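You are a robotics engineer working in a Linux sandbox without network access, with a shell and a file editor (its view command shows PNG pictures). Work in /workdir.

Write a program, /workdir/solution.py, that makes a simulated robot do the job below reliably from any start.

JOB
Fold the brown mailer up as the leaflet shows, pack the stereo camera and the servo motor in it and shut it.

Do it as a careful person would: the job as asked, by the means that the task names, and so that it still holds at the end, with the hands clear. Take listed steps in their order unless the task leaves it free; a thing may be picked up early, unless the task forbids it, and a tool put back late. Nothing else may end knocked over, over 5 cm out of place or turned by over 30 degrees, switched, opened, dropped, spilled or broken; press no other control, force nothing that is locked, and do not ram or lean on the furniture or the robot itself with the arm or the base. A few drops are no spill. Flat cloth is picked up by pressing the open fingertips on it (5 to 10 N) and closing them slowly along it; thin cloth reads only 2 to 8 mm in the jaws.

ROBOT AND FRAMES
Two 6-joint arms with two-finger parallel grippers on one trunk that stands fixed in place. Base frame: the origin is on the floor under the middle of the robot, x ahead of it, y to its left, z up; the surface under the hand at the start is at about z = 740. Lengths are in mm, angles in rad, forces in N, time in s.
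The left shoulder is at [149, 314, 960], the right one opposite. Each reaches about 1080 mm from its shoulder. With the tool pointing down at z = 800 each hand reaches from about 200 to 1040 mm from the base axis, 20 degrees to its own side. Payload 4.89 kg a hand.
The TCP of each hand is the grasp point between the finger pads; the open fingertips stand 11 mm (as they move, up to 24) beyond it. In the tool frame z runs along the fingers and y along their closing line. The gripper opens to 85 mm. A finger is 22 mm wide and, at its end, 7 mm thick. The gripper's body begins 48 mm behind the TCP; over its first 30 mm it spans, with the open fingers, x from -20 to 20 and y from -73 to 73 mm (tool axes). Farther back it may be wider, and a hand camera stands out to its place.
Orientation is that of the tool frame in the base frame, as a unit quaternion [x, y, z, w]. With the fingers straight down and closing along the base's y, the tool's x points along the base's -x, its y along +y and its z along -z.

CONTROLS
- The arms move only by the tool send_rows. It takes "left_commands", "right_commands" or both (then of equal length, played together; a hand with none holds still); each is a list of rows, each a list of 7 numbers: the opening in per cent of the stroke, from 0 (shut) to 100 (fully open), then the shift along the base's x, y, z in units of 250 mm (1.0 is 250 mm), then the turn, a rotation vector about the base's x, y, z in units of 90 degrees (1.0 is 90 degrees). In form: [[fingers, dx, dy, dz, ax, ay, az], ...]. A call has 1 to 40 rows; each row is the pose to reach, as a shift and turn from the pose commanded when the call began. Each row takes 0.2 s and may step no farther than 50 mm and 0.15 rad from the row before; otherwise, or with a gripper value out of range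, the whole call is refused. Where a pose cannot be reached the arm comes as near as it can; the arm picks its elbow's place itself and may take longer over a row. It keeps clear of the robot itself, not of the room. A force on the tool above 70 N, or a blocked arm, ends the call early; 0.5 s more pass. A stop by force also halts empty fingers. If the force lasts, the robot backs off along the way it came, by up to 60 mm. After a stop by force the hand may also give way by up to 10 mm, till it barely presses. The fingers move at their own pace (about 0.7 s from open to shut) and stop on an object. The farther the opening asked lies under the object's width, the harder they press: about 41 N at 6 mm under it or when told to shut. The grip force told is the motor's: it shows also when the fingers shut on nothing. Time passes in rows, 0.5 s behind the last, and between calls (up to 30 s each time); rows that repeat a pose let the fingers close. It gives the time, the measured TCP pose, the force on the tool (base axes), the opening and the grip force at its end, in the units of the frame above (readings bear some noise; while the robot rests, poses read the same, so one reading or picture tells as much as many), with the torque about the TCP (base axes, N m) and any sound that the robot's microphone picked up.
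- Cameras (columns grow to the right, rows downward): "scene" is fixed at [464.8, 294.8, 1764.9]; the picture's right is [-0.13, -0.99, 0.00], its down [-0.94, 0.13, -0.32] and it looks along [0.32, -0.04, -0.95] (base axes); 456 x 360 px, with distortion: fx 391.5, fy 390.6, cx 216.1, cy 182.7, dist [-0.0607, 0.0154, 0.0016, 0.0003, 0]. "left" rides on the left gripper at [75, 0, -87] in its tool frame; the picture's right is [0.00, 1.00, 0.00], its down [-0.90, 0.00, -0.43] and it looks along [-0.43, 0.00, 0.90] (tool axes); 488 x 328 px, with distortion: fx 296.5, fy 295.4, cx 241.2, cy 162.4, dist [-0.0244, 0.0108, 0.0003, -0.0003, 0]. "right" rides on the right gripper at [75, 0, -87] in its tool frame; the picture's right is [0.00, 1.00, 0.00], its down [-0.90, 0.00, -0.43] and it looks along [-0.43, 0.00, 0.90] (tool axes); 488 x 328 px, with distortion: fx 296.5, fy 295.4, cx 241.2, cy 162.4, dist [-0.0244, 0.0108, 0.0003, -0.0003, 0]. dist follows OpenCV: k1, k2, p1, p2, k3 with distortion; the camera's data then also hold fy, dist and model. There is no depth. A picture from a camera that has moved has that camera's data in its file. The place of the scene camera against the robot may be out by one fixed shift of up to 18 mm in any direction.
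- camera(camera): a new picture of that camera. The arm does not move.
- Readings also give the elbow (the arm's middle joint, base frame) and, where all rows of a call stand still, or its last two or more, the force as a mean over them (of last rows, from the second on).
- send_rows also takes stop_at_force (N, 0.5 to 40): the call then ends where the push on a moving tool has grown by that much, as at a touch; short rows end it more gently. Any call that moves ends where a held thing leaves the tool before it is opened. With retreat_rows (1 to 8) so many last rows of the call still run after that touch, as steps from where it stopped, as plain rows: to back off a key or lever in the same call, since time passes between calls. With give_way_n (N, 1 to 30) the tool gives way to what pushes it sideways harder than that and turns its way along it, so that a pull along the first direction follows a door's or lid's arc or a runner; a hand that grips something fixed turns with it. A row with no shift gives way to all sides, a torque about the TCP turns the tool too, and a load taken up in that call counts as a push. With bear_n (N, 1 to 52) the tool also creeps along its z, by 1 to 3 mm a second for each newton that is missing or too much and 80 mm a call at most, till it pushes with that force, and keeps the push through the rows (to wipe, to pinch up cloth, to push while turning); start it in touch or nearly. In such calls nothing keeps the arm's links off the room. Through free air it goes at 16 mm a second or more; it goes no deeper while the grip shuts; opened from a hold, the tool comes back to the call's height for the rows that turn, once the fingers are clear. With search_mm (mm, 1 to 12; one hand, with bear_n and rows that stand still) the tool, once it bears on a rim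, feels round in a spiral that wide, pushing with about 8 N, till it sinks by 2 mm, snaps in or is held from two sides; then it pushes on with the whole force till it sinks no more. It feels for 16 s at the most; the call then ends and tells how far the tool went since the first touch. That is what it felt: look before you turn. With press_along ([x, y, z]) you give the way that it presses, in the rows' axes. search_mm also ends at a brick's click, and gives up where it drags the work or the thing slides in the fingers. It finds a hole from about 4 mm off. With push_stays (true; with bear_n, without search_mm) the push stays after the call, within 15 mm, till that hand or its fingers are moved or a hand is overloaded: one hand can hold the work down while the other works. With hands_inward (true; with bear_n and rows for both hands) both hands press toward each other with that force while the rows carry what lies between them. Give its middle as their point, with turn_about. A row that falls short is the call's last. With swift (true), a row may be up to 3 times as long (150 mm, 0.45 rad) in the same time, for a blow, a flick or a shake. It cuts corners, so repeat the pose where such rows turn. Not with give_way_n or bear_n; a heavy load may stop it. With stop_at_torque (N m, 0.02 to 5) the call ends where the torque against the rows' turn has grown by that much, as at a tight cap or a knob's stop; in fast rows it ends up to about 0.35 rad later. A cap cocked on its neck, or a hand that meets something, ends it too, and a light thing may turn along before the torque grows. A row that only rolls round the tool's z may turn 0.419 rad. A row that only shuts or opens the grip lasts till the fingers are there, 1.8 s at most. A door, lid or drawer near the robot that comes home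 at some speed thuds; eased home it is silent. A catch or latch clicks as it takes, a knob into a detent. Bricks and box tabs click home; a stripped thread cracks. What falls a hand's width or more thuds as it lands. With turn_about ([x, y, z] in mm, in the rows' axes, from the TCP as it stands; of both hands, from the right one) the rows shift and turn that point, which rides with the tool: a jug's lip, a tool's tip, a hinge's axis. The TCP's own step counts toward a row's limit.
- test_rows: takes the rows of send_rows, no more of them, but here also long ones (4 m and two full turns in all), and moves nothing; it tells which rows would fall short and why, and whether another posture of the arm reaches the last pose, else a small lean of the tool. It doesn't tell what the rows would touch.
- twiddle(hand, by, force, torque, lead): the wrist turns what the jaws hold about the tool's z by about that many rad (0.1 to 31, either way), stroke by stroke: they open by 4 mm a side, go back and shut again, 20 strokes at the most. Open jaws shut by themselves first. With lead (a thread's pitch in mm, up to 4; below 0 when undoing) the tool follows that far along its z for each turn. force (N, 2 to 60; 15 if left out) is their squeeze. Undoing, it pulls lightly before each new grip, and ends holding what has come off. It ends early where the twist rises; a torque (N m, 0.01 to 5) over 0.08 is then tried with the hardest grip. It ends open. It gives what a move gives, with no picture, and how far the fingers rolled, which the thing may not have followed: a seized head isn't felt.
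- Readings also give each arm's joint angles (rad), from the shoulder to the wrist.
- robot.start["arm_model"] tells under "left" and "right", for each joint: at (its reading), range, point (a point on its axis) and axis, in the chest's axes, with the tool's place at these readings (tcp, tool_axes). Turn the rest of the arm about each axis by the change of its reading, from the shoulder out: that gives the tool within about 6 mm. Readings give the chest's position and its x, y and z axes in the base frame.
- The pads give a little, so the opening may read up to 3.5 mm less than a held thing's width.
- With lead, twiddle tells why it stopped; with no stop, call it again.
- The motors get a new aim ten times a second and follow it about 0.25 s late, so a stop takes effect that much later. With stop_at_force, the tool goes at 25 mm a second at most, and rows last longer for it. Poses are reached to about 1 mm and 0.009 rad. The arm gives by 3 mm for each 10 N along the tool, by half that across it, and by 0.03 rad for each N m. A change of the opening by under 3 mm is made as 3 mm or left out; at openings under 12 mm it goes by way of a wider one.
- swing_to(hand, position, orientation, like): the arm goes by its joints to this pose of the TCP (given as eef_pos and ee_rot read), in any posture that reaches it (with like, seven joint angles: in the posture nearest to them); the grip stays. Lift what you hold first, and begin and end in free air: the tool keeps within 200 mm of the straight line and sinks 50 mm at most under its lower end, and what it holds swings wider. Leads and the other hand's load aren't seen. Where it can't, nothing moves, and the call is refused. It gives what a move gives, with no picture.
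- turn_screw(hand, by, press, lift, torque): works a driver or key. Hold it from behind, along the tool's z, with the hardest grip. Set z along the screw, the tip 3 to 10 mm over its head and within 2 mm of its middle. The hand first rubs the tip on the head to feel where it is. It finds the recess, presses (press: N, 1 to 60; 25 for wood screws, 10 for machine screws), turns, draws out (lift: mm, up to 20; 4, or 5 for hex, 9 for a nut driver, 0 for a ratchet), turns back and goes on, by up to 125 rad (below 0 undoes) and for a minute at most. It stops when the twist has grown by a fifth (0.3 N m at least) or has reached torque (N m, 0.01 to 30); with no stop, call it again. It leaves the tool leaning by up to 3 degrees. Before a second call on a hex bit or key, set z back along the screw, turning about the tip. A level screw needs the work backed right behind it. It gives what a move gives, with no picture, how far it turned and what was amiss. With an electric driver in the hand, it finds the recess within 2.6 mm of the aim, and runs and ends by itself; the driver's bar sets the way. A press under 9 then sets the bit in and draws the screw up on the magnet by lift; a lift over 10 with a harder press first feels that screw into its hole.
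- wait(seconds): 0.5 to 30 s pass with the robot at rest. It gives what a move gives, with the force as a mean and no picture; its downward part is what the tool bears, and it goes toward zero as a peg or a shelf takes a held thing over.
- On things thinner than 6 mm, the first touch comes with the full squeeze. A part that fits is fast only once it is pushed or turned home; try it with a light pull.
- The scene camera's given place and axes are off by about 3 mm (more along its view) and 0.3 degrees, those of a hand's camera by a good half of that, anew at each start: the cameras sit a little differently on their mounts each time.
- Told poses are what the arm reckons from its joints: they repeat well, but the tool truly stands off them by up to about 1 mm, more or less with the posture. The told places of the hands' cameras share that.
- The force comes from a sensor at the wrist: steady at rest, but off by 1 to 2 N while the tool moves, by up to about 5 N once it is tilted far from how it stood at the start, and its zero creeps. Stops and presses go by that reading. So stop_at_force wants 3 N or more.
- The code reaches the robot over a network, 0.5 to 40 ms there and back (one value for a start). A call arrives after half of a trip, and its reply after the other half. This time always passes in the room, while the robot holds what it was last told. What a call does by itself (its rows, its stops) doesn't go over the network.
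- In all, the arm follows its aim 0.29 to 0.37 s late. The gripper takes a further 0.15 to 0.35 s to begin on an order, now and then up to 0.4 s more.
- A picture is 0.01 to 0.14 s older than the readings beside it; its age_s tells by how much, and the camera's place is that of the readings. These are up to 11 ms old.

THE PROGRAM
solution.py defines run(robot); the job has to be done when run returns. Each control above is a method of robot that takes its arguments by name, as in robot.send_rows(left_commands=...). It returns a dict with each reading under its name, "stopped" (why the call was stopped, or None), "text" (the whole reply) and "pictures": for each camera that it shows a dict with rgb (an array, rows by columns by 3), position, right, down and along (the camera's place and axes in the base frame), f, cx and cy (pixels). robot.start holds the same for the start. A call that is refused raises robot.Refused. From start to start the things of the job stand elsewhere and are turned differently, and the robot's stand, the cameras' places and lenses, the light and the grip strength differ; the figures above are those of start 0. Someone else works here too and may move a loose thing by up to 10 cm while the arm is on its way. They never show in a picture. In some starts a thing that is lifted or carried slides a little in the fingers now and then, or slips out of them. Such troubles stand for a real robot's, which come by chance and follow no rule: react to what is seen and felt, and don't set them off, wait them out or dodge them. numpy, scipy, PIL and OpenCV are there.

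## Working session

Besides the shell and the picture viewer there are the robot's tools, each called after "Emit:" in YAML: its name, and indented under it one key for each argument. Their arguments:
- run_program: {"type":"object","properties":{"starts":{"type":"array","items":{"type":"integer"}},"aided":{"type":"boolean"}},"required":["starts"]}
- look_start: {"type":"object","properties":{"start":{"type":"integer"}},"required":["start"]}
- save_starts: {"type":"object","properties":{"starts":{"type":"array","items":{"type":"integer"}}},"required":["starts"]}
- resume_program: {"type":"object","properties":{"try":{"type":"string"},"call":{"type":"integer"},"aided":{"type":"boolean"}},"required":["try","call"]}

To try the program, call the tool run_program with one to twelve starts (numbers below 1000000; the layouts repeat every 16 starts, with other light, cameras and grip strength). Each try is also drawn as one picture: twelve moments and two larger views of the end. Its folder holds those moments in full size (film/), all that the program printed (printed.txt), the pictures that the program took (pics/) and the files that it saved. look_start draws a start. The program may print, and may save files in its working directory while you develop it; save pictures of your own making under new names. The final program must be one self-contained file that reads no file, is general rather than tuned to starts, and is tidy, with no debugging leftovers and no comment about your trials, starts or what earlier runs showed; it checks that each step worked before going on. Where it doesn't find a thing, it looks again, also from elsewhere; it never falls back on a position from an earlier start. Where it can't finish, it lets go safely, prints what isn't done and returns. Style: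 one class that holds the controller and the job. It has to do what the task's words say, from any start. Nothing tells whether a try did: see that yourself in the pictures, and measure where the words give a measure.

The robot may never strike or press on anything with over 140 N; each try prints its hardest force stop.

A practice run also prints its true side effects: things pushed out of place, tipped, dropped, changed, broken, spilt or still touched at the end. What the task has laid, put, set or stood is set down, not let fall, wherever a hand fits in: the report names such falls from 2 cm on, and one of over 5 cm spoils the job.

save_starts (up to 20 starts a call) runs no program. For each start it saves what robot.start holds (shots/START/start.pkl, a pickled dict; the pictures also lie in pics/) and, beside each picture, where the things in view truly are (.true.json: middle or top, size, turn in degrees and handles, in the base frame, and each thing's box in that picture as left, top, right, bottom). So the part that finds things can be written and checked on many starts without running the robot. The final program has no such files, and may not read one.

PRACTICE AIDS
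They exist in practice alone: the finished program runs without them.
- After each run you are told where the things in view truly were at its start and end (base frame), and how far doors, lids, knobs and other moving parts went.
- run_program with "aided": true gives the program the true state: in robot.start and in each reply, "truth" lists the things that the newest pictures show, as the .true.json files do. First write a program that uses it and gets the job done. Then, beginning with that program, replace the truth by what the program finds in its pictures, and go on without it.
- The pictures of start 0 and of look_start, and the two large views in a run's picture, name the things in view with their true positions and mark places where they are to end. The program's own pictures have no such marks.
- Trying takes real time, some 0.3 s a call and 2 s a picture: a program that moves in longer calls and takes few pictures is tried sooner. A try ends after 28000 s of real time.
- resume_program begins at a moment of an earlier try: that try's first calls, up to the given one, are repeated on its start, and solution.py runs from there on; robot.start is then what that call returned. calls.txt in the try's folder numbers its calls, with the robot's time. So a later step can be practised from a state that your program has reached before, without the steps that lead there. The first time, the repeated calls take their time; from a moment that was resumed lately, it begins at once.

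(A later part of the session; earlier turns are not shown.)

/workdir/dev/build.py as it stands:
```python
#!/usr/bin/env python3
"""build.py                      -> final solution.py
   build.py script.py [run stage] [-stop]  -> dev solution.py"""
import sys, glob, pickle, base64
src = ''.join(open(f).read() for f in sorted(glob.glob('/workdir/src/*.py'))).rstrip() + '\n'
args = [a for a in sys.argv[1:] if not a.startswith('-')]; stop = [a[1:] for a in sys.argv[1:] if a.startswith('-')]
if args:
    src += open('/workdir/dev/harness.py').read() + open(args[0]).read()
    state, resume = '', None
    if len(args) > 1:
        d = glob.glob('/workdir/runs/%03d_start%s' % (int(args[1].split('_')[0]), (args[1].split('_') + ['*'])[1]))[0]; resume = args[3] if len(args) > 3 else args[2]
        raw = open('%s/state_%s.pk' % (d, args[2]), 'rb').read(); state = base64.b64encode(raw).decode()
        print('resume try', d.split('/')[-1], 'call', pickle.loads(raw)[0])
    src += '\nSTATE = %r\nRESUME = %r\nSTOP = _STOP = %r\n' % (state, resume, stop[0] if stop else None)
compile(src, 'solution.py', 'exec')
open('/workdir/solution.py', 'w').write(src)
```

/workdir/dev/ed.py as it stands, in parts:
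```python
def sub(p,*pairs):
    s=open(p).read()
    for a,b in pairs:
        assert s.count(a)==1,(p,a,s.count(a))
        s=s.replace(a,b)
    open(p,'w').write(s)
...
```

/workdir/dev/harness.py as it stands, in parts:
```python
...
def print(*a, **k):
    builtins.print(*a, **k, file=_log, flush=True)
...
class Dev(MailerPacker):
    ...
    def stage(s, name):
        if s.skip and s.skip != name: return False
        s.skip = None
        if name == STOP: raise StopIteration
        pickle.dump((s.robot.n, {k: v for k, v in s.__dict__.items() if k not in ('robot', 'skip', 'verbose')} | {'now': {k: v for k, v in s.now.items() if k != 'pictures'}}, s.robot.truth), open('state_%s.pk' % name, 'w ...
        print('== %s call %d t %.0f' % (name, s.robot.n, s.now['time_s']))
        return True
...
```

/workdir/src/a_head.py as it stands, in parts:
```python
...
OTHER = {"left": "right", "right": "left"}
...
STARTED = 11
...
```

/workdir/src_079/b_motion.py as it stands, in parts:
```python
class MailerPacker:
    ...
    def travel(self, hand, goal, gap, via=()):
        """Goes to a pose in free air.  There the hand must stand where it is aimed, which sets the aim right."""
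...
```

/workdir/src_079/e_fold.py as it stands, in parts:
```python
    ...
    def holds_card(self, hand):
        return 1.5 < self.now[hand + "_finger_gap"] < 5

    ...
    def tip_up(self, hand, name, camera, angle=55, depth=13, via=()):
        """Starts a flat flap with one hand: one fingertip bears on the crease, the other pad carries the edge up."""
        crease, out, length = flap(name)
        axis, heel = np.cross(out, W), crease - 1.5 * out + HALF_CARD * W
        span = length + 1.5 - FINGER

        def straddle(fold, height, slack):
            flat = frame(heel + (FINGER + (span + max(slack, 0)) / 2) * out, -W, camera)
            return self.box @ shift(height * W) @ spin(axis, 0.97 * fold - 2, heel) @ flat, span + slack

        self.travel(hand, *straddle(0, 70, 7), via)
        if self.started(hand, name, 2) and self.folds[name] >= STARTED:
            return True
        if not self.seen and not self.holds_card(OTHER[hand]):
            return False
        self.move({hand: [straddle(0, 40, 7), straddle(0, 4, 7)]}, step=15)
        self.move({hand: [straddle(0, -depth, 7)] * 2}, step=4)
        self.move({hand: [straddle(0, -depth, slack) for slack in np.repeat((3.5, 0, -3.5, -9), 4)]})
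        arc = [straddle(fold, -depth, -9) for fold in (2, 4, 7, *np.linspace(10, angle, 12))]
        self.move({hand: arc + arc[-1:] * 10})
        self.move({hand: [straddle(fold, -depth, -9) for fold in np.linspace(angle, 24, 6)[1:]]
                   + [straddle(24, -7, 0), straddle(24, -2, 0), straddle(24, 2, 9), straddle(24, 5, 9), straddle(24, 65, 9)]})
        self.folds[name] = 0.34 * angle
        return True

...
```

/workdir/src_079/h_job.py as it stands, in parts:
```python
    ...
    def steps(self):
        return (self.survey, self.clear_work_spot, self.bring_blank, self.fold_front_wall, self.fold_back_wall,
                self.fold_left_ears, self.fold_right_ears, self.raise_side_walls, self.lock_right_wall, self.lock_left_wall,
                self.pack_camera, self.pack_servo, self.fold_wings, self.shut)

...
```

View /workdir/pics/m.png

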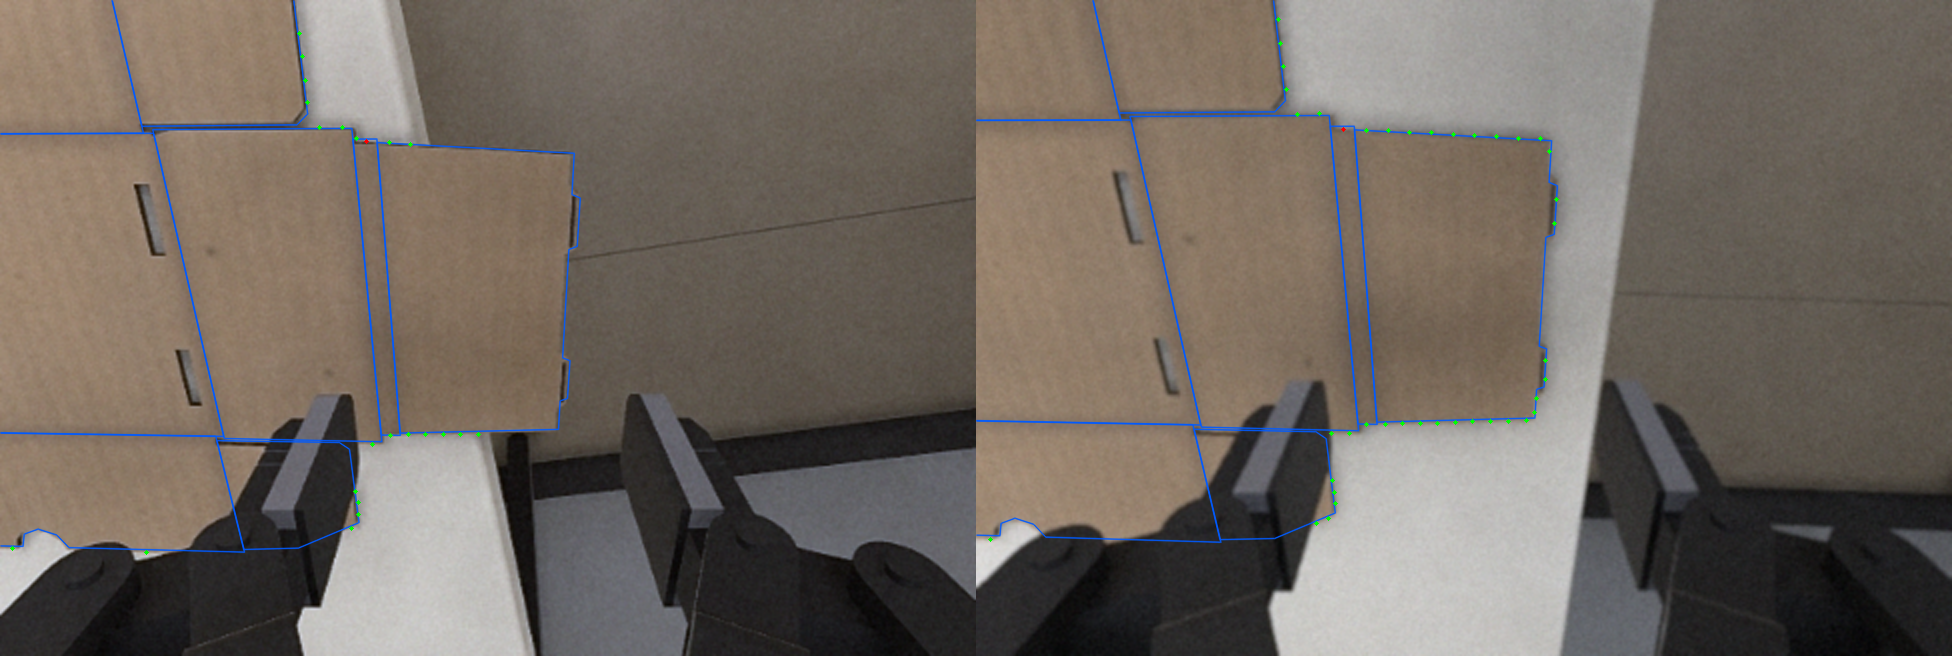

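```bash
cd /workdir && python3 - <<'EOF'
exec(open('/workdir/dev/ed.py').read())
sub('src/e_fold.py',('''        self.travel(hand, *straddle(0, 70, 7), via)
        if self.started(hand, name, 2) and self.folds[name] >= STARTED:
            return True
        if not self.seen and not self.holds_card(OTHER[hand]):
            return False
''','''        for height in (70, 160):
            self.travel(hand, *straddle(0, height, 7), via)
            if self.started(hand, name, 2) and self.folds[name] >= STARTED:
                return True
            if self.seen or self.holds_card(OTHER[hand]):
                break
        else:
            return False
'''))
EOF
cat > dev/s11.py <<'EOF'
exec_ = None
def script(b):
    plain = b.started
    calls = []
    def started(hand, name, play):
        r = plain(hand, name, play)
        if not calls:
            b.seen = {}; b.folds[name] = 0.0; r = False; print('   forced unseen')
        calls.append(1)
        return r
    b.started = started
    for step in b.steps():
        b.__dict__.pop('started', None)
        if b.stage(step.__name__):
            b.started = started
            step()
EOF
python3 dev/build.py dev/s11.py 080_6006 bring_blank -fold_front_wall
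```

```text
resume try 080_start6006 call 20
```

Emit:
resume_program:
  try: "080_start6006"
  call: 20
  aided: true

```text
start 6006: the program ran to its end; ended at 156 s after 41 calls; force stops 0; side effects: none; picture: runs/081_start6006/film.png
truly, at the start (base frame, mm): brown mailer middle [767.0, 108.0, 741.0], turned 80.0 degrees; stereo camera middle [1045.0, 99.0, 750.0], turned 126.0 degrees; brown mailer inside top [763.0, 109.0, 743.0], turned 80.0 degrees; servo motor middle [586.0, -41.0, 749.0], turned 45.0 degrees; brown mailer right lid wing middle [620.0, 233.0, 741.0], turned to 0.0 degrees (shut 90.0, open 0.0); mailer leaflet middle [757.0, -225.0, 873.0], turned -169.0 degrees; brown mailer right back ear middle [705.0, 229.0, 741.0], turned to 0.0 degrees (shut 90.0, open 0.0); brown mailer lid middle [604.0, 136.0, 741.0], turned to -0.0 degrees (shut 90.0, open 0.0); brown mailer tuck flap middle [527.0, 149.0, 741.0], turned to -0.0 degrees (shut 90.0, open 0.0); brown mailer right inner wall middle [798.0, 288.0, 741.0], turned to -0.0 degrees (shut 90.0, open 0.0); brown mailer right wall top middle [793.0, 257.0, 741.0], turned to -0.0 degrees (shut 90.0, open 0.0); brown mailer right outer wall middle [787.0, 224.0, 741.0], turned to -0.0 degrees (shut 90.0, open 0.0); brown mailer back wall middle [685.0, 122.0, 741.0], turned to -0.0 degrees (shut 90.0, open 0.0); brown mailer left lid wing middle [587.0, 39.0, 741.0], turned to 0.0 degrees (shut 90.0, open 0.0); brown mailer left inner wall middle [737.0, -73.0, 741.0], turned to 0.0 degrees (shut 90.0, open 0.0); brown mailer left back ear middle [668.0, 15.0, 741.0], turned to 0.0 degrees (shut 90.0, open 0.0)
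truly, at the end (base frame, mm): brown mailer middle [434.0, 27.0, 742.0], turned -90.0 degrees; stereo camera middle [1045.0, 99.0, 750.0], turned 126.0 degrees; brown mailer inside top [438.0, 27.0, 743.0], turned -90.0 degrees; servo motor middle [259.0, -4.0, 749.0], turned -90.0 degrees; brown mailer front wall middle [351.0, 27.0, 742.0], turned to 0.1 degrees (shut 90.0, open 0.0); brown mailer left outer wall middle [435.0, 145.0, 742.0], turned to 0.6 degrees (shut 90.0, open 0.0); brown mailer back wall middle [518.0, 27.0, 742.0], turned to -0.0 degrees (shut 90.0, open 0.0); brown mailer left front ear middle [352.0, 135.0, 742.0], turned to 0.1 degrees (shut 90.0, open 0.0); brown mailer left inner wall middle [435.0, 203.0, 760.0], turned to 36.6 degrees (shut 90.0, open 0.0); brown mailer right outer wall middle [434.0, -91.0, 742.0], turned to 0.1 degrees (shut 90.0, open 0.0); brown mailer left wall top middle [435.0, 177.0, 742.0], turned to 1.3 degrees (shut 90.0, open 0.0); brown mailer right front ear middle [352.0, -82.0, 742.0], turned to 0.2 degrees (shut 90.0, open 0.0); brown mailer left back ear middle [517.0, 135.0, 742.0], turned to 0.1 degrees (shut 90.0, open 0.0); brown mailer right back ear middle [516.0, -82.0, 742.0], turned to 0.2 degrees (shut 90.0, open 0.0); brown mailer right inner wall middle [434.0, -151.0, 758.0], turned to 33.8 degrees (shut 90.0, open 0.0); brown mailer right wall top middle [434.0, -124.0, 742.0], turned to 1.0 degrees (shut 90.0, open 0.0)
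truly, parts that move: brown mailer right lid wing turns from 90 (shut) to 0 (open) degrees: 0 at the start, 0 to 0 on the way, 0 at the end; brown mailer right back ear turns from 90 (shut) to 0 (open) degrees: 0 at the start, 0 to 0.2 on the way, 0.2 at the end; brown mailer lid turns from 90 (shut) to 0 (open) degrees: -0 at the start, -0 to 0.1 on the way, 0 at the end; brown mailer tuck flap turns from 90 (shut) to 0 (open) degrees: -0 at the start, -0 to -0 on the way, -0 at the end; brown mailer right inner wall turns from 90 (shut) to 0 (open) degrees: -0 at the start, -0 to 62.9 on the way, 33.8 at the end; brown mailer right wall top turns from 90 (shut) to 0 (open) degrees: -0 at the start, -1.1 to 6.8 on the way, 1 at the end; brown mailer right outer wall turns from 90 (shut) to 0 (open) degrees: -0 at the start, -0.2 to 0.8 on the way, 0.1 at the end; brown mailer back wall turns from 90 (shut) to 0 (open) degrees: -0 at the start, -0 to -0 on the way, -0 at the end
```

```bash
cd /workdir && cut -c1-200 runs/081_start6006/log.txt | head -20; grep -n "FILM\|def run" dev/harness.py | head; python3 dev/build.py && cp solution.py dev/final_082.py && python3 -m pyflakes solution.py; wc solution.py; awk 'length>135' solution.py | wc -l
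```

```text
== bring_blank call 20 t 42
  handle 164 right inner 1.0 1.0 19 spot [435.  25.]
  fit22 started l 0.52/24 moved [1.2 0.6 0. ] err [ 1.5 -0.   0.2]  |
   forced unseen
  fit24 started l 0.66/49 moved [-0.4 -0.2  0.1] err [ 1.1 -0.3  0.3]  |
  fit31 started l 0.86/114 moved [ 1.9  0.7 -0.1] err [-0.1  0.9  0.2]  |
  fit42 find_mailer l 0.88/167 moved [ 0.5 -1.9 -0.1] err [ 0.4  0.2 -0.2]  |
  handle 50 left inner -1.0 -1.0 31 spot [435.  25.]
  fit44 started l 0.84/43 moved [-1.7 -1.1 -0.1] err [-1.3 -1.  -0.3]  |
  fit51 started l 0.88/150 moved [-0.9  1.1  0.2] err [ 0.4 -1.3 -0.1]  |
  fit61 find_mailer l 1.00/217 moved [-1.4 -0.5 -0.1] err [ 0.6  0.5 -0.1]  |
== fold_front_wall call 61 t 156
92:def run(robot):
 1451  9701 78646 solution.py
1
python3.13: No module named pyflakes
```

Emit:
run_program:
  starts: [20006,20030,20035,20048,20071,20092,20097,20114,20132,20152,20171,20191]

```text
start 20006: the program ran to its end; ended at 858 s after 345 calls; force stops 0; side effects: none; picture: runs/082_start20006/film.png
truly, at the start (base frame, mm): brown mailer middle [767.0, 108.0, 741.0], turned 80.0 degrees; stereo camera middle [1045.0, 99.0, 750.0], turned 126.0 degrees; brown mailer inside top [763.0, 109.0, 743.0], turned 80.0 degrees; servo motor middle [586.0, -41.0, 749.0], turned 45.0 degrees; mailer leaflet middle [757.0, -225.0, 873.0], turned -169.0 degrees; stapler arm middle [309.0, -340.0, 781.0], turned to -0.0 degrees (shut 0.0, open 9.0); brown mailer right lid wing middle [620.0, 233.0, 741.0], turned to 0.0 degrees (shut 90.0, open 0.0); brown mailer right back ear middle [705.0, 229.0, 741.0], turned to 0.0 degrees (shut 90.0, open 0.0); brown mailer left lid wing middle [587.0, 39.0, 741.0], turned to 0.0 degrees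 (shut 90.0, open 0.0); brown mailer left inner wall middle [737.0, -73.0, 741.0], turned to 0.0 degrees (shut 90.0, open 0.0); stapler middle [310.0, -340.0, 756.0], turned 160.0 degrees; brown mailer left back ear middle [668.0, 15.0, 741.0], turned to 0.0 degrees (shut 90.0, open 0.0); brown mailer left wall top middle [742.0, -41.0, 741.0], turned to 0.0 degrees (shut 90.0, open 0.0); brown mailer right wall top middle [793.0, 257.0, 741.0], turned to -0.0 degrees (shut 90.0, open 0.0); brown mailer right inner wall middle [798.0, 288.0, 741.0], turned to -0.0 degrees (shut 90.0, open 0.0); brown mailer lid middle [604.0, 136.0, 741.0], turned to -0.0 degrees (shut 90.0, open 0.0)
truly, at the end (base frame, mm): stapler arm middle [309.0, -340.0, 781.0], turned to -0.0 degrees (shut 0.0, open 9.0); stapler middle [310.0, -340.0, 756.0], turned 160.0 degrees
truly, parts that move: stapler arm turns from 0 (shut) to 9 (open) degrees: -0 at the start, -0 to -0 on the way, -0 at the end; brown mailer right lid wing turns from 90 (shut) to 0 (open) degrees: 0 at the start, 0 to 170.1 on the way, 95.8 at the end; brown mailer right back ear turns from 90 (shut) to 0 (open) degrees: 0 at the start, 0 to 133.6 on the way, 89.5 at the end; brown mailer left lid wing turns from 90 (shut) to 0 (open) degrees: 0 at the start, -1.2 to 172 on the way, 96.5 at the end; brown mailer left inner wall turns from 90 (shut) to 0 (open) degrees: 0 at the start, 0 to 139 on the way, 87.8 at the end; brown mailer left back ear turns from 90 (shut) to 0 (open) degrees: 0 at the start, -1.7 to 135.3 on the way, 90 at the end; brown mailer left wall top turns from 90 (shut) to 0 (open) degrees: 0 at the start, -2.5 to 93.2 on the way, 91.5 at the end; brown mailer right wall top turns from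 90 (shut) to 0 (open) degrees: -0 at the start, -2.3 to 92.7 on the way, 90.9 at the end
The mailer is folded, packed and shut.

start 20030: the program ran to its end; ended at 896 s after 374 calls; force stops 0; side effects: none; picture: runs/082_start20030/film.png
truly, at the start (base frame, mm): brown mailer middle [763.0, 44.0, 741.0], turned 92.0 degrees; stereo camera middle [1039.0, 103.0, 750.0], turned 1.0 degrees; brown mailer inside top [759.0, 44.0, 743.0], turned 92.0 degrees; servo motor middle [456.0, 145.0, 749.0], turned -113.0 degrees; mailer leaflet middle [775.0, -271.0, 873.0], turned -180.0 degrees; brown mailer right lid wing middle [594.0, 138.0, 741.0], turned to 0.0 degrees (shut 90.0, open 0.0); brown mailer right back ear middle [678.0, 150.0, 741.0], turned to 0.0 degrees (shut 90.0, open 0.0); wiring chart middle [790.0, -466.0, 880.0], turned 0.0 degrees; brown mailer left inner wall middle [768.0, -139.0, 741.0], turned to 0.0 degrees (shut 90.0, open 0.0); brown mailer left wall top middle [767.0, -107.0, 741.0], turned to 0.0 degrees (shut 90.0, open 0.0); brown mailer right inner wall middle [758.0, 227.0, 741.0], turned to 0.0 degrees (shut 90.0, open 0.0); brown mailer left back ear middle [684.0, -67.0, 741.0], turned to 0.0 degrees (shut 90.0, open 0.0); brown mailer tuck flap middle [519.0, 38.0, 741.0], turned to -0.0 degrees (shut 90.0, open 0.0); brown mailer right wall top middle [759.0, 195.0, 741.0], turned to 0.0 degrees (shut 90.0, open 0.0); brown mailer left outer wall middle [766.0, -74.0, 741.0], turned to -0.0 degrees (shut 90.0, open 0.0); brown mailer lid middle [598.0, 40.0, 741.0], turned to -0.0 degrees (shut 90.0, open 0.0)
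truly, at the end (base frame, mm): stapler arm middle [309.0, -340.0, 781.0], turned to -0.0 degrees (shut 0.0, open 9.0); stapler middle [310.0, -340.0, 756.0], turned 160.0 degrees
truly, parts that move: brown mailer right lid wing turns from 90 (shut) to 0 (open) degrees: 0 at the start, 0 to 167.1 on the way, 93.6 at the end; brown mailer right back ear turns from 90 (shut) to 0 (open) degrees: 0 at the start, 0 to 136.5 on the way, 89.5 at the end; brown mailer left inner wall turns from 90 (shut) to 0 (open) degrees: 0 at the start, 0 to 140.5 on the way, 88 at the end; brown mailer left wall top turns from 90 (shut) to 0 (open) degrees: 0 at the start, -2.5 to 93.1 on the way, 91.3 at the end; brown mailer right inner wall turns from 90 (shut) to 0 (open) degrees: 0 at the start, 0 to 140.8 on the way, 88.5 at the end; brown mailer left back ear turns from 90 (shut) to 0 (open) degrees: 0 at the start, -1.8 to 137.1 on the way, 90 at the end; brown mailer tuck flap turns from 90 (shut) to 0 (open) degrees: -0 at the start, -0 to 120.7 on the way, 88.1 at the end; brown mailer right wall top turns from 90 (shut) to 0 (open) degrees: 0 at the start, -2.1 to 92.5 on the way, 90.8 at the end
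The mailer is folded, packed and shut.

start 20035: the program ran to its end; ended at 846 s after 335 calls; force stops 0; side effects: none; picture: runs/082_start20035/film.png
truly, at the start (base frame, mm): brown mailer middle [830.0, 400.0, 741.0], turned 104.0 degrees; stereo camera middle [1046.0, 585.0, 750.0], turned -145.0 degrees; brown mailer inside top [826.0, 399.0, 743.0], turned 104.0 degrees; servo motor middle [476.0, 133.0, 749.0], turned -83.0 degrees; brown mailer left lid wing middle [693.0, 264.0, 741.0], turned to 0.0 degrees (shut 90.0, open 0.0); brown mailer tuck flap middle [594.0, 340.0, 741.0], turned to -0.0 degrees (shut 90.0, open 0.0); brown mailer right lid wing middle [644.0, 455.0, 741.0], turned to 0.0 degrees (shut 90.0, open 0.0); brown mailer lid middle [669.0, 359.0, 741.0], turned to -0.0 degrees (shut 90.0, open 0.0); brown mailer left back ear middle [777.0, 275.0, 741.0], turned to 0.0 degrees (shut 90.0, open 0.0); stapler arm middle [741.0, -234.0, 781.0], turned to -0.0 degrees (shut 0.0, open 9.0)
truly, at the end (base frame, mm): brown mailer left wall top middle [470.0, 193.0, 800.0], turned to 91.7 degrees (shut 90.0, open 0.0)
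truly, parts that move: brown mailer left lid wing turns from 90 (shut) to 0 (open) degrees: 0 at the start, -0.7 to 167.9 on the way, 93.9 at the end; brown mailer tuck flap turns from 90 (shut) to 0 (open) degrees: -0 at the start, -0 to 116.7 on the way, 88.5 at the end; brown mailer right lid wing turns from 90 (shut) to 0 (open) degrees: 0 at the start, 0 to 166.9 on the way, 93.6 at the end; brown mailer lid turns from 90 (shut) to 0 (open) degrees: -0 at the start, -16.1 to 91.1 on the way, 91.1 at the end; brown mailer left back ear turns from 90 (shut) to 0 (open) degrees: 0 at the start, -1.4 to 140.3 on the way, 90 at the end; stapler arm turns from 0 (shut) to 9 (open) degrees: -0 at the start, -0 to -0 on the way, -0 at the end; brown mailer right back ear turns from 90 (shut) to 0 (open) degrees: 0 at the start, 0 to 135.8 on the way, 89.5 at the end; brown mailer back wall turns from 90 (shut) to 0 (open) degrees: -0 at the start, -0.5 to 127.2 on the way, 91.1 at the end
The mailer is folded, packed and shut.

start 20048: the program ran to its end; ended at 789 s after 322 calls; force stops 0; side effects: none; picture: runs/082_start20048/film.png
truly, at the start (base frame, mm): brown mailer middle [744.0, 389.0, 741.0], turned -136.0 degrees; stereo camera middle [983.0, 435.0, 750.0], turned 166.0 degrees; brown mailer inside top [747.0, 386.0, 743.0], turned -136.0 degrees; servo motor middle [622.0, 127.0, 749.0], turned 145.0 degrees; brown mailer front wall middle [687.0, 449.0, 741.0], turned to -0.0 degrees (shut 90.0, open 0.0); brown mailer right front ear middle [609.0, 373.0, 741.0], turned to -0.0 degrees (shut 90.0, open 0.0); brown mailer right inner wall middle [613.0, 262.0, 741.0], turned to 0.0 degrees (shut 90.0, open 0.0);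 brown mailer left front ear middle [765.0, 524.0, 741.0], turned to -0.0 degrees (shut 90.0, open 0.0); brown mailer right lid wing middle [789.0, 201.0, 741.0], turned to 0.0 degrees (shut 90.0, open 0.0); brown mailer right wall top middle [636.0, 284.0, 741.0], turned to 0.0 degrees (shut 90.0, open 0.0); brown mailer right back ear middle [723.0, 255.0, 741.0], turned to 0.0 degrees (shut 90.0, open 0.0); stapler arm middle [777.0, -340.0, 781.0], turned to -0.0 degrees (shut 0.0, open 9.0); brown mailer right outer wall middle [660.0, 307.0, 741.0], turned to -0.0 degrees (shut 90.0, open 0.0); stapler middle [778.0, -339.0, 756.0], turned -155.0 degrees
truly, at the end (base frame, mm): 
truly, parts that move: brown mailer front wall turns from 90 (shut) to 0 (open) degrees: -0 at the start, -0 to 123.8 on the way, 89.4 at the end; brown mailer right front ear turns from 90 (shut) to 0 (open) degrees: -0 at the start, -0 to 135.7 on the way, 89.5 at the end; brown mailer right inner wall turns from 90 (shut) to 0 (open) degrees: 0 at the start, 0 to 140.8 on the way, 88.3 at the end; brown mailer left front ear turns from 90 (shut) to 0 (open) degrees: -0 at the start, -0 to 137.5 on the way, 90 at the end; brown mailer right lid wing turns from 90 (shut) to 0 (open) degrees: 0 at the start, -1.4 to 167.1 on the way, 93.7 at the end; brown mailer right wall top turns from 90 (shut) to 0 (open) degrees: 0 at the start, -2 to 92.7 on the way, 91 at the end; brown mailer right back ear turns from 90 (shut) to 0 (open) degrees: 0 at the start, 0 to 135.6 on the way, 89.5 at the end; stapler arm turns from 0 (shut) to 9 (open) degrees: -0 at the start, -0 to -0 on the way, -0 at the end
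The mailer is folded, packed and shut.

start 20071: the program ran to its end; ended at 796 s after 327 calls; force stops 0; side effects: none; picture: runs/082_start20071/film.png
truly, at the start (base frame, mm): brown mailer middle [811.0, 359.0, 741.0], turned -130.0 degrees; stereo camera middle [986.0, 608.0, 750.0], turned 17.0 degrees; brown mailer inside top [814.0, 357.0, 743.0], turned -130.0 degrees; servo motor middle [560.0, 129.0, 749.0], turned -46.0 degrees; brown mailer right inner wall middle [693.0, 219.0, 741.0], turned to 0.0 degrees (shut 90.0, open 0.0); brown mailer right wall top middle [714.0, 244.0, 741.0], turned to 0.0 degrees (shut 90.0, open 0.0); brown mailer right front ear middle [678.0, 329.0, 741.0], turned to -0.0 degrees (shut 90.0, open 0.0); brown mailer front wall middle [747.0, 413.0, 741.0], turned to 0.0 degrees (shut 90.0, open 0.0); brown mailer right outer wall middle [735.0, 269.0, 741.0], turned to -0.0 degrees (shut 90.0, open 0.0); brown mailer right back ear middle [804.0, 223.0, 741.0], turned to 0.0 degrees (shut 90.0, open 0.0); brown mailer left front ear middle [818.0, 495.0, 741.0], turned to -0.0 degrees (shut 90.0, open 0.0); brown mailer right lid wing middle [875.0, 177.0, 741.0], turned to 0.0 degrees (shut 90.0, open 0.0)
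truly, at the end (base frame, mm): 
truly, parts that move: brown mailer right inner wall turns from 90 (shut) to 0 (open) degrees: 0 at the start, 0 to 140.7 on the way, 88.8 at the end; brown mailer right wall top turns from 90 (shut) to 0 (open) degrees: 0 at the start, -2 to 92.1 on the way, 90.5 at the end; brown mailer right front ear turns from 90 (shut) to 0 (open) degrees: -0 at the start, -0 to 135.7 on the way, 89.5 at the end; brown mailer front wall turns from 90 (shut) to 0 (open) degrees: 0 at the start, 0 to 123 on the way, 89.3 at the end; brown mailer right outer wall turns from 90 (shut) to 0 (open) degrees: -0 at the start, -0.1 to 90.5 on the way, 89.5 at the end; brown mailer right back ear turns from 90 (shut) to 0 (open) degrees: 0 at the start, 0 to 136.3 on the way, 89.5 at the end; brown mailer left front ear turns from 90 (shut) to 0 (open) degrees: -0 at the start, -0 to 136.2 on the way, 90 at the end; brown mailer right lid wing turns from 90 (shut) to 0 (open) degrees: 0 at the start, -0.5 to 169.4 on the way, 95.1 at the end
The mailer is folded, packed and shut.

start 20092: the program ran to its end; ended at 863 s after 370 calls; force stops 0; side effects: none; picture: runs/082_start20092/film.png
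truly, at the start (base frame, mm): brown mailer middle [808.0, 155.0, 741.0], turned 179.0 degrees; stereo camera middle [1025.0, 19.0, 750.0], turned -49.0 degrees; brown mailer inside top [808.0, 151.0, 743.0], turned 179.0 degrees; servo motor middle [462.0, 187.0, 749.0], turned -179.0 degrees; mailer leaflet middle [760.0, -263.0, 873.0], turned -178.0 degrees; brown mailer right lid wing middle [706.0, -10.0, 741.0], turned to 0.0 degrees (shut 90.0, open 0.0); brown mailer tuck flap middle [803.0, -89.0, 741.0], turned to -0.0 degrees (shut 90.0, open 0.0); brown mailer right back ear middle [698.0, 74.0, 741.0], turned to 0.0 degrees (shut 90.0, open 0.0); brown mailer lid middle [805.0, -11.0, 741.0], turned to -0.0 degrees (shut 90.0, open 0.0); brown mailer right front ear middle [701.0, 239.0, 741.0], turned to -0.0 degrees (shut 90.0, open 0.0); brown mailer front wall middle [810.0, 238.0, 741.0], turned to 0.0 degrees (shut 90.0, open 0.0); brown mailer right inner wall middle [625.0, 158.0, 741.0], turned to 0.0 degrees (shut 90.0, open 0.0); brown mailer right wall top middle [657.0, 157.0, 741.0], turned to 0.0 degrees (shut 90.0, open 0.0); brown mailer back wall middle [806.0, 71.0, 741.0], turned to -0.0 degrees (shut 90.0, open 0.0); brown mailer right outer wall middle [690.0, 157.0, 741.0], turned to -0.0 degrees (shut 90.0, open 0.0); stapler middle [310.0, -340.0, 756.0], turned 160.0 degrees
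truly, at the end (base frame, mm): stapler arm middle [309.0, -339.0, 781.0], turned to -0.0 degrees (shut 0.0, open 9.0); stapler middle [310.0, -340.0, 756.0], turned 160.0 degrees
truly, parts that move: brown mailer right lid wing turns from 90 (shut) to 0 (open) degrees: 0 at the start, 0 to 168.1 on the way, 93.7 at the end; brown mailer tuck flap turns from 90 (shut) to 0 (open) degrees: -0 at the start, -0 to 121.9 on the way, 88.1 at the end; brown mailer right back ear turns from 90 (shut) to 0 (open) degrees: 0 at the start, 0 to 133.4 on the way, 89.5 at the end; brown mailer lid turns from 90 (shut) to 0 (open) degrees: -0 at the start, -17.2 to 91.5 on the way, 91.5 at the end; brown mailer right front ear turns from 90 (shut) to 0 (open) degrees: -0 at the start, -0 to 134.5 on the way, 89.5 at the end; brown mailer front wall turns from 90 (shut) to 0 (open) degrees: 0 at the start, 0 to 124 on the way, 89.3 at the end; brown mailer right inner wall turns from 90 (shut) to 0 (open) degrees: 0 at the start, 0 to 140.9 on the way, 88.4 at the end; brown mailer right wall top turns from 90 (shut) to 0 (open) degrees: 0 at the start, -1.9 to 92.6 on the way, 90.9 at the end
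The mailer is folded, packed and shut.

start 20097: the program ran to its end; ended at 823 s after 344 calls; force stops 0; side effects: none; picture: runs/082_start20097/film.png
truly, at the start (base frame, mm): brown mailer middle [800.0, 327.0, 741.0], turned -157.0 degrees; stereo camera middle [956.0, 529.0, 750.0], turned -107.0 degrees; brown mailer inside top [801.0, 323.0, 743.0], turned -157.0 degrees; servo motor middle [601.0, 146.0, 749.0], turned -146.0 degrees; brown mailer right front ear middle [668.0, 361.0, 741.0], turned to -0.0 degrees (shut 90.0, open 0.0); brown mailer front wall middle [768.0, 404.0, 741.0], turned to 0.0 degrees (shut 90.0, open 0.0); brown mailer right lid wing middle [772.0, 136.0, 741.0], turned to 0.0 degrees (shut 90.0, open 0.0); brown mailer right inner wall middle [631.0, 256.0, 741.0], turned to 0.0 degrees (shut 90.0, open 0.0); brown mailer right back ear middle [731.0, 209.0, 741.0], turned to 0.0 degrees (shut 90.0, open 0.0); brown mailer right wall top middle [660.0, 269.0, 741.0], turned to 0.0 degrees (shut 90.0, open 0.0); brown mailer right outer wall middle [691.0, 281.0, 741.0], turned to -0.0 degrees (shut 90.0, open 0.0); brown mailer left front ear middle [869.0, 444.0, 741.0], turned to -0.0 degrees (shut 90.0, open 0.0); brown mailer lid middle [863.0, 174.0, 741.0], turned to -0.0 degrees (shut 90.0, open 0.0); brown mailer tuck flap middle [893.0, 102.0, 741.0], turned to -0.0 degrees (shut 90.0, open 0.0); brown mailer back wall middle [832.0, 249.0, 741.0], turned to -0.0 degrees (shut 90.0, open 0.0); brown mailer left outer wall middle [909.0, 372.0, 741.0], turned to -0.0 degrees (shut 90.0, open 0.0)
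truly, at the end (base frame, mm): 
truly, parts that move: brown mailer right front ear turns from 90 (shut) to 0 (open) degrees: -0 at the start, -0 to 136.5 on the way, 89.5 at the end; brown mailer front wall turns from 90 (shut) to 0 (open) degrees: 0 at the start, 0 to 123.5 on the way, 89.3 at the end; brown mailer right lid wing turns from 90 (shut) to 0 (open) degrees: 0 at the start, -0.3 to 168.1 on the way, 94.3 at the end; brown mailer right inner wall turns from 90 (shut) to 0 (open) degrees: 0 at the start, 0 to 140.7 on the way, 89.6 at the end; brown mailer right back ear turns from 90 (shut) to 0 (open) degrees: 0 at the start, 0 to 137.2 on the way, 89.5 at the end; brown mailer right wall top turns from 90 (shut) to 0 (open) degrees: 0 at the start, -1.8 to 91.3 on the way, 89.7 at the end; brown mailer right outer wall turns from 90 (shut) to 0 (open) degrees: -0 at the start, -0.1 to 90.5 on the way, 89.5 at the end; brown mailer left front ear turns from 90 (shut) to 0 (open) degrees: -0 at the start, -0 to 138.1 on the way, 89.8 at the end
The mailer is folded, packed and shut.

start 20114: the program ran to its end; ended at 843 s after 339 calls; force stops 0; side effects: none; picture: runs/082_start20114/film.png
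truly, at the start (base frame, mm): brown mailer middle [777.0, 317.0, 741.0], turned -136.0 degrees; stereo camera middle [956.0, 545.0, 750.0], turned 59.0 degrees; brown mailer inside top [779.0, 314.0, 743.0], turned -136.0 degrees; servo motor middle [584.0, 56.0, 749.0], turned 21.0 degrees; brown mailer right front ear middle [641.0, 301.0, 741.0], turned to -0.0 degrees (shut 90.0, open 0.0); brown mailer front wall middle [719.0, 377.0, 741.0], turned to -0.0 degrees (shut 90.0, open 0.0); brown mailer right inner wall middle [645.0, 190.0, 741.0], turned to 0.0 degrees (shut 90.0, open 0.0); brown mailer left front ear middle [797.0, 452.0, 741.0], turned to -0.0 degrees (shut 90.0, open 0.0); brown mailer right wall top middle [668.0, 212.0, 741.0], turned to 0.0 degrees (shut 90.0, open 0.0); brown mailer right outer wall middle [692.0, 235.0, 741.0], turned to -0.0 degrees (shut 90.0, open 0.0); brown mailer right back ear middle [756.0, 183.0, 741.0], turned to 0.0 degrees (shut 90.0, open 0.0); brown mailer right lid wing middle [821.0, 130.0, 741.0], turned to 0.0 degrees (shut 90.0, open 0.0); brown mailer left outer wall middle [861.0, 399.0, 741.0], turned to -0.0 degrees (shut 90.0, open 0.0)
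truly, at the end (base frame, mm): 
truly, parts that move: brown mailer right front ear turns from 90 (shut) to 0 (open) degrees: -0 at the start, -0 to 135.4 on the way, 89.5 at the end; brown mailer front wall turns from 90 (shut) to 0 (open) degrees: -0 at the start, -0 to 123 on the way, 89.2 at the end; brown mailer right inner wall turns from 90 (shut) to 0 (open) degrees: 0 at the start, 0 to 140.7 on the way, 89 at the end; brown mailer left front ear turns from 90 (shut) to 0 (open) degrees: -0 at the start, -0 to 138.2 on the way, 90 at the end; brown mailer right wall top turns from 90 (shut) to 0 (open) degrees: 0 at the start, -2.1 to 91.9 on the way, 90.3 at the end; brown mailer right outer wall turns from 90 (shut) to 0 (open) degrees: -0 at the start, -0.2 to 90.5 on the way, 89.5 at the end; brown mailer right back ear turns from 90 (shut) to 0 (open) degrees: 0 at the start, 0 to 138 on the way, 89.5 at the end; brown mailer right lid wing turns from 90 (shut) to 0 (open) degrees: 0 at the start, -1.4 to 170.7 on the way, 96 at the end
The mailer is folded, packed and shut.

start 20132: the program ran to its end; ended at 810 s after 325 calls; force stops 0; side effects: none; picture: runs/082_start20132/film.png
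truly, at the start (base frame, mm): brown mailer middle [715.0, 139.0, 741.0], turned 159.0 degrees; stereo camera middle [1025.0, 136.0, 750.0], turned 119.0 degrees; brown mailer inside top [713.0, 135.0, 743.0], turned 159.0 degrees; servo motor middle [448.0, 20.0, 749.0], turned -177.0 degrees; brown mailer tuck flap middle [626.0, -88.0, 741.0], turned to -0.0 degrees (shut 90.0, open 0.0); brown mailer right lid wing middle [562.0, 20.0, 741.0], turned to 0.0 degrees (shut 90.0, open 0.0); mailer leaflet middle [775.0, -251.0, 873.0], turned -179.0 degrees; brown mailer lid middle [654.0, -15.0, 741.0], turned to -0.0 degrees (shut 90.0, open 0.0); brown mailer left lid wing middle [746.0, -51.0, 741.0], turned to 0.0 degrees (shut 90.0, open 0.0); brown mailer right front ear middle [643.0, 255.0, 741.0], turned to -0.0 degrees (shut 90.0, open 0.0); brown mailer back wall middle [684.0, 61.0, 741.0], turned to -0.0 degrees (shut 90.0, open 0.0); brown mailer right back ear middle [584.0, 102.0, 741.0], turned to 0.0 degrees (shut 90.0, open 0.0); stapler arm middle [309.0, -340.0, 781.0], turned to -0.0 degrees (shut 0.0, open 9.0); brown mailer front wall middle [745.0, 216.0, 741.0], turned to 0.0 degrees (shut 90.0, open 0.0); brown mailer right wall top middle [574.0, 194.0, 741.0], turned to 0.0 degrees (shut 90.0, open 0.0); brown mailer right inner wall middle [544.0, 206.0, 741.0], turned to 0.0 degrees (shut 90.0, open 0.0)
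truly, at the end (base frame, mm): stapler arm middle [309.0, -340.0, 781.0], turned to -0.0 degrees (shut 0.0, open 9.0); stapler middle [310.0, -340.0, 756.0], turned 160.0 degrees
truly, parts that move: brown mailer tuck flap turns from 90 (shut) to 0 (open) degrees: -0 at the start, -0 to 122.6 on the way, 88.3 at the end; brown mailer right lid wing turns from 90 (shut) to 0 (open) degrees: 0 at the start, 0 to 168 on the way, 94.5 at the end; brown mailer lid turns from 90 (shut) to 0 (open) degrees: -0 at the start, -16 to 91.3 on the way, 91.3 at the end; brown mailer left lid wing turns from 90 (shut) to 0 (open) degrees: 0 at the start, -0.9 to 166.9 on the way, 93.8 at the end; brown mailer right front ear turns from 90 (shut) to 0 (open) degrees: -0 at the start, -0 to 134 on the way, 89.5 at the end; brown mailer back wall turns from 90 (shut) to 0 (open) degrees: -0 at the start, -0.1 to 127.5 on the way, 91.1 at the end; brown mailer right back ear turns from 90 (shut) to 0 (open) degrees: 0 at the start, 0 to 135.3 on the way, 89.5 at the end; stapler arm turns from 0 (shut) to 9 (open) degrees: -0 at the start, -0 to -0 on the way, -0 at the end
The mailer is folded, packed and shut.

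start 20152: the program ran to its end; ended at 818 s after 324 calls; force stops 0; side effects: none; picture: runs/082_start20152/film.png
truly, at the start (base frame, mm): brown mailer middle [763.0, 148.0, 741.0], turned 178.0 degrees; stereo camera middle [1068.0, 134.0, 750.0], turned 20.0 degrees; brown mailer inside top [763.0, 144.0, 743.0], turned 178.0 degrees; servo motor middle [489.0, 71.0, 749.0], turned -160.0 degrees; mailer leaflet middle [751.0, -245.0, 873.0], turned -174.0 degrees; brown mailer tuck flap middle [753.0, -95.0, 741.0], turned to -0.0 degrees (shut 90.0, open 0.0); brown mailer right lid wing middle [658.0, -14.0, 741.0], turned to 0.0 degrees (shut 90.0, open 0.0); brown mailer right front ear middle [658.0, 234.0, 741.0], turned to -0.0 degrees (shut 90.0, open 0.0); brown mailer lid middle [756.0, -17.0, 741.0], turned to -0.0 degrees (shut 90.0, open 0.0); wiring chart middle [790.0, -466.0, 880.0], turned 0.0 degrees; brown mailer left lid wing middle [855.0, -22.0, 741.0], turned to 0.0 degrees (shut 90.0, open 0.0); brown mailer front wall middle [766.0, 231.0, 741.0], turned to 0.0 degrees (shut 90.0, open 0.0); brown mailer right inner wall middle [580.0, 155.0, 741.0], turned to 0.0 degrees (shut 90.0, open 0.0); brown mailer right wall top middle [612.0, 154.0, 741.0], turned to 0.0 degrees (shut 90.0, open 0.0); brown mailer right back ear middle [651.0, 70.0, 741.0], turned to 0.0 degrees (shut 90.0, open 0.0); brown mailer right outer wall middle [645.0, 153.0, 741.0], turned to -0.0 degrees (shut 90.0, open 0.0)
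truly, at the end (base frame, mm): stapler arm middle [309.0, -340.0, 781.0], turned to -0.0 degrees (shut 0.0, open 9.0); stapler middle [310.0, -340.0, 756.0], turned 160.0 degrees
truly, parts that move: brown mailer tuck flap turns from 90 (shut) to 0 (open) degrees: -0 at the start, -0 to 115.6 on the way, 88.3 at the end; brown mailer right lid wing turns from 90 (shut) to 0 (open) degrees: 0 at the start, 0 to 170.9 on the way, 96.4 at the end; brown mailer right front ear turns from 90 (shut) to 0 (open) degrees: -0 at the start, -0 to 138.2 on the way, 89.5 at the end; brown mailer lid turns from 90 (shut) to 0 (open) degrees: -0 at the start, -15.8 to 91.2 on the way, 91.2 at the end; brown mailer left lid wing turns from 90 (shut) to 0 (open) degrees: 0 at the start, -1.4 to 169.8 on the way, 95.4 at the end; brown mailer front wall turns from 90 (shut) to 0 (open) degrees: 0 at the start, 0 to 122.6 on the way, 89.3 at the end; brown mailer right inner wall turns from 90 (shut) to 0 (open) degrees: 0 at the start, 0 to 137.2 on the way, 101.1 at the end; brown mailer right wall top turns from 90 (shut) to 0 (open) degrees: 0 at the start, -2.3 to 79.8 on the way, 78.1 at the end
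The mailer is folded, packed and shut.

start 20171: the program ran to its end; ended at 827 s after 349 calls; force stops 0; side effects: none; picture: runs/082_start20171/film.png
truly, at the start (base frame, mm): brown mailer middle [726.0, 93.0, 741.0], turned -52.0 degrees; stereo camera middle [968.0, -101.0, 750.0], turned -35.0 degrees; brown mailer inside top [730.0, 95.0, 743.0], turned -52.0 degrees; servo motor middle [513.0, 191.0, 749.0], turned 97.0 degrees; mailer leaflet middle [787.0, -260.0, 873.0], turned 180.0 degrees; brown mailer left inner wall middle [613.0, 236.0, 741.0], turned to 0.0 degrees (shut 90.0, open 0.0); brown mailer left wall top middle [633.0, 211.0, 741.0], turned to 0.0 degrees (shut 90.0, open 0.0); brown mailer left back ear middle [723.0, 229.0, 741.0], turned to 0.0 degrees (shut 90.0, open 0.0); brown mailer left lid wing middle [795.0, 273.0, 741.0], turned to 0.0 degrees (shut 90.0, open 0.0); brown mailer right front ear middle [730.0, -44.0, 741.0], turned to -0.0 degrees (shut 90.0, open 0.0); brown mailer left outer wall middle [653.0, 185.0, 741.0], turned to -0.0 degrees (shut 90.0, open 0.0); brown mailer front wall middle [661.0, 41.0, 741.0], turned to 0.0 degrees (shut 90.0, open 0.0); wiring chart middle [790.0, -466.0, 880.0], turned 0.0 degrees; brown mailer right wall top middle [820.0, -26.0, 741.0], turned to 0.0 degrees (shut 90.0, open 0.0); brown mailer right inner wall middle [840.0, -51.0, 741.0], turned to 0.0 degrees (shut 90.0, open 0.0); brown mailer right outer wall middle [800.0, 0.0, 741.0], turned to -0.0 degrees (shut 90.0, open 0.0)
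truly, at the end (base frame, mm): stapler arm middle [309.0, -340.0, 781.0], turned to -0.0 degrees (shut 0.0, open 9.0); stapler middle [310.0, -340.0, 756.0], turned 160.0 degrees
truly, parts that move: brown mailer left inner wall turns from 90 (shut) to 0 (open) degrees: 0 at the start, 0 to 137.9 on the way, 87.8 at the end; brown mailer left wall top turns from 90 (shut) to 0 (open) degrees: 0 at the start, -2.2 to 93.2 on the way, 91.5 at the end; brown mailer left back ear turns from 90 (shut) to 0 (open) degrees: 0 at the start, -1.6 to 139.6 on the way, 90 at the end; brown mailer left lid wing turns from 90 (shut) to 0 (open) degrees: 0 at the start, -0.4 to 169.1 on the way, 95 at the end; brown mailer right front ear turns from 90 (shut) to 0 (open) degrees: -0 at the start, -0 to 136.5 on the way, 89.5 at the end; brown mailer left outer wall turns from 90 (shut) to 0 (open) degrees: -0 at the start, -0.2 to 90.5 on the way, 89.5 at the end; brown mailer front wall turns from 90 (shut) to 0 (open) degrees: 0 at the start, 0 to 123.2 on the way, 89.2 at the end; brown mailer right wall top turns from 90 (shut) to 0 (open) degrees: 0 at the start, -2 to 91.3 on the way, 89.8 at the end
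The mailer is folded, packed and shut.

start 20191: the program ran to its end; ended at 1059 s after 501 calls; force stops 2, the hardest at 94 N; side effects: none; picture: runs/082_start20191/film.png
truly, at the start (base frame, mm): brown mailer middle [753.0, 150.0, 741.0], turned -158.0 degrees; stereo camera middle [1064.0, 169.0, 750.0], turned 90.0 degrees; brown mailer inside top [755.0, 146.0, 743.0], turned -158.0 degrees; servo motor middle [456.0, 78.0, 749.0], turned -19.0 degrees; brown mailer right front ear middle [621.0, 184.0, 741.0], turned to -0.0 degrees (shut 90.0, open 0.0); brown mailer front wall middle [721.0, 227.0, 741.0], turned to 0.0 degrees (shut 90.0, open 0.0); mailer leaflet middle [800.0, -266.0, 873.0], turned 180.0 degrees; brown mailer right lid wing middle [725.0, -41.0, 741.0], turned to 0.0 degrees (shut 90.0, open 0.0); brown mailer right back ear middle [684.0, 32.0, 741.0], turned to 0.0 degrees (shut 90.0, open 0.0); brown mailer right outer wall middle [644.0, 105.0, 741.0], turned to -0.0 degrees (shut 90.0, open 0.0); brown mailer left front ear middle [822.0, 267.0, 741.0], turned to -0.0 degrees (shut 90.0, open 0.0); brown mailer right inner wall middle [584.0, 80.0, 741.0], turned to 0.0 degrees (shut 90.0, open 0.0); brown mailer right wall top middle [613.0, 92.0, 741.0], turned to 0.0 degrees (shut 90.0, open 0.0); brown mailer lid middle [816.0, -3.0, 741.0], turned to -0.0 degrees (shut 90.0, open 0.0); brown mailer tuck flap middle [846.0, -76.0, 741.0], turned to -0.0 degrees (shut 90.0, open 0.0); brown mailer left outer wall middle [862.0, 195.0, 741.0], turned to -0.0 degrees (shut 90.0, open 0.0)
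truly, at the end (base frame, mm): brown mailer middle [490.0, -378.0, 741.0], turned -146.0 degrees; stereo camera middle [419.0, -251.0, 750.0], turned -56.0 degrees; brown mailer inside top [492.0, -381.0, 743.0], turned -146.0 degrees; servo motor middle [244.0, -33.0, 749.0], turned -90.0 degrees; brown mailer tuck flap middle [494.0, -384.0, 923.0], turned to -0.2 degrees (shut 90.0, open 0.0); brown mailer right lid wing middle [428.0, -462.0, 850.0], turned to -0.7 degrees (shut 90.0, open 0.0); brown mailer lid middle [510.0, -407.0, 850.0], turned to 20.0 degrees (shut 90.0, open 0.0); brown mailer right wall top middle [420.0, -426.0, 800.0], turned to 90.5 degrees (shut 90.0, open 0.0); brown mailer right outer wall middle [417.0, -428.0, 771.0], turned to 89.5 degrees (shut 90.0, open 0.0); brown mailer right inner wall middle [423.0, -424.0, 771.0], turned to 88.8 degrees (shut 90.0, open 0.0); stapler arm middle [292.0, -366.0, 781.0], turned to -0.0 degrees (shut 0.0, open 9.0); brown mailer left lid wing middle [591.0, -351.0, 850.0], turned to 1.4 degrees (shut 90.0, open 0.0); brown mailer back wall middle [520.0, -422.0, 771.0], turned to 90.6 degrees (shut 90.0, open 0.0); brown mailer front wall middle [460.0, -334.0, 771.0], turned to 90.6 degrees (shut 90.0, open 0.0); stapler middle [293.0, -367.0, 756.0], turned 131.0 degrees; brown mailer left wall top middle [560.0, -330.0, 800.0], turned to 91.1 degrees (shut 90.0, open 0.0)
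truly, parts that move: brown mailer right front ear turns from 90 (shut) to 0 (open) degrees: -0 at the start, -0 to 134.9 on the way, 89.5 at the end; brown mailer front wall turns from 90 (shut) to 0 (open) degrees: 0 at the start, 0 to 122.7 on the way, 90.6 at the end; brown mailer right lid wing turns from 90 (shut) to 0 (open) degrees: 0 at the start, -2.2 to 0.1 on the way, -0.7 at the end; brown mailer right back ear turns from 90 (shut) to 0 (open) degrees: 0 at the start, 0 to 134.2 on the way, 89.5 at the end; brown mailer right outer wall turns from 90 (shut) to 0 (open) degrees: -0 at the start, -0.1 to 90.5 on the way, 89.5 at the end; brown mailer left front ear turns from 90 (shut) to 0 (open) degrees: -0 at the start, -0 to 138.1 on the way, 89.5 at the end; brown mailer right inner wall turns from 90 (shut) to 0 (open) degrees: 0 at the start, 0 to 141 on the way, 88.8 at the end; brown mailer right wall top turns from 90 (shut) to 0 (open) degrees: 0 at the start, -2 to 92.3 on the way, 90.5 at the end
Stopped, because the mailer isn't to be found.  Not done: pack camera, pack servo, fold wings, shut
```

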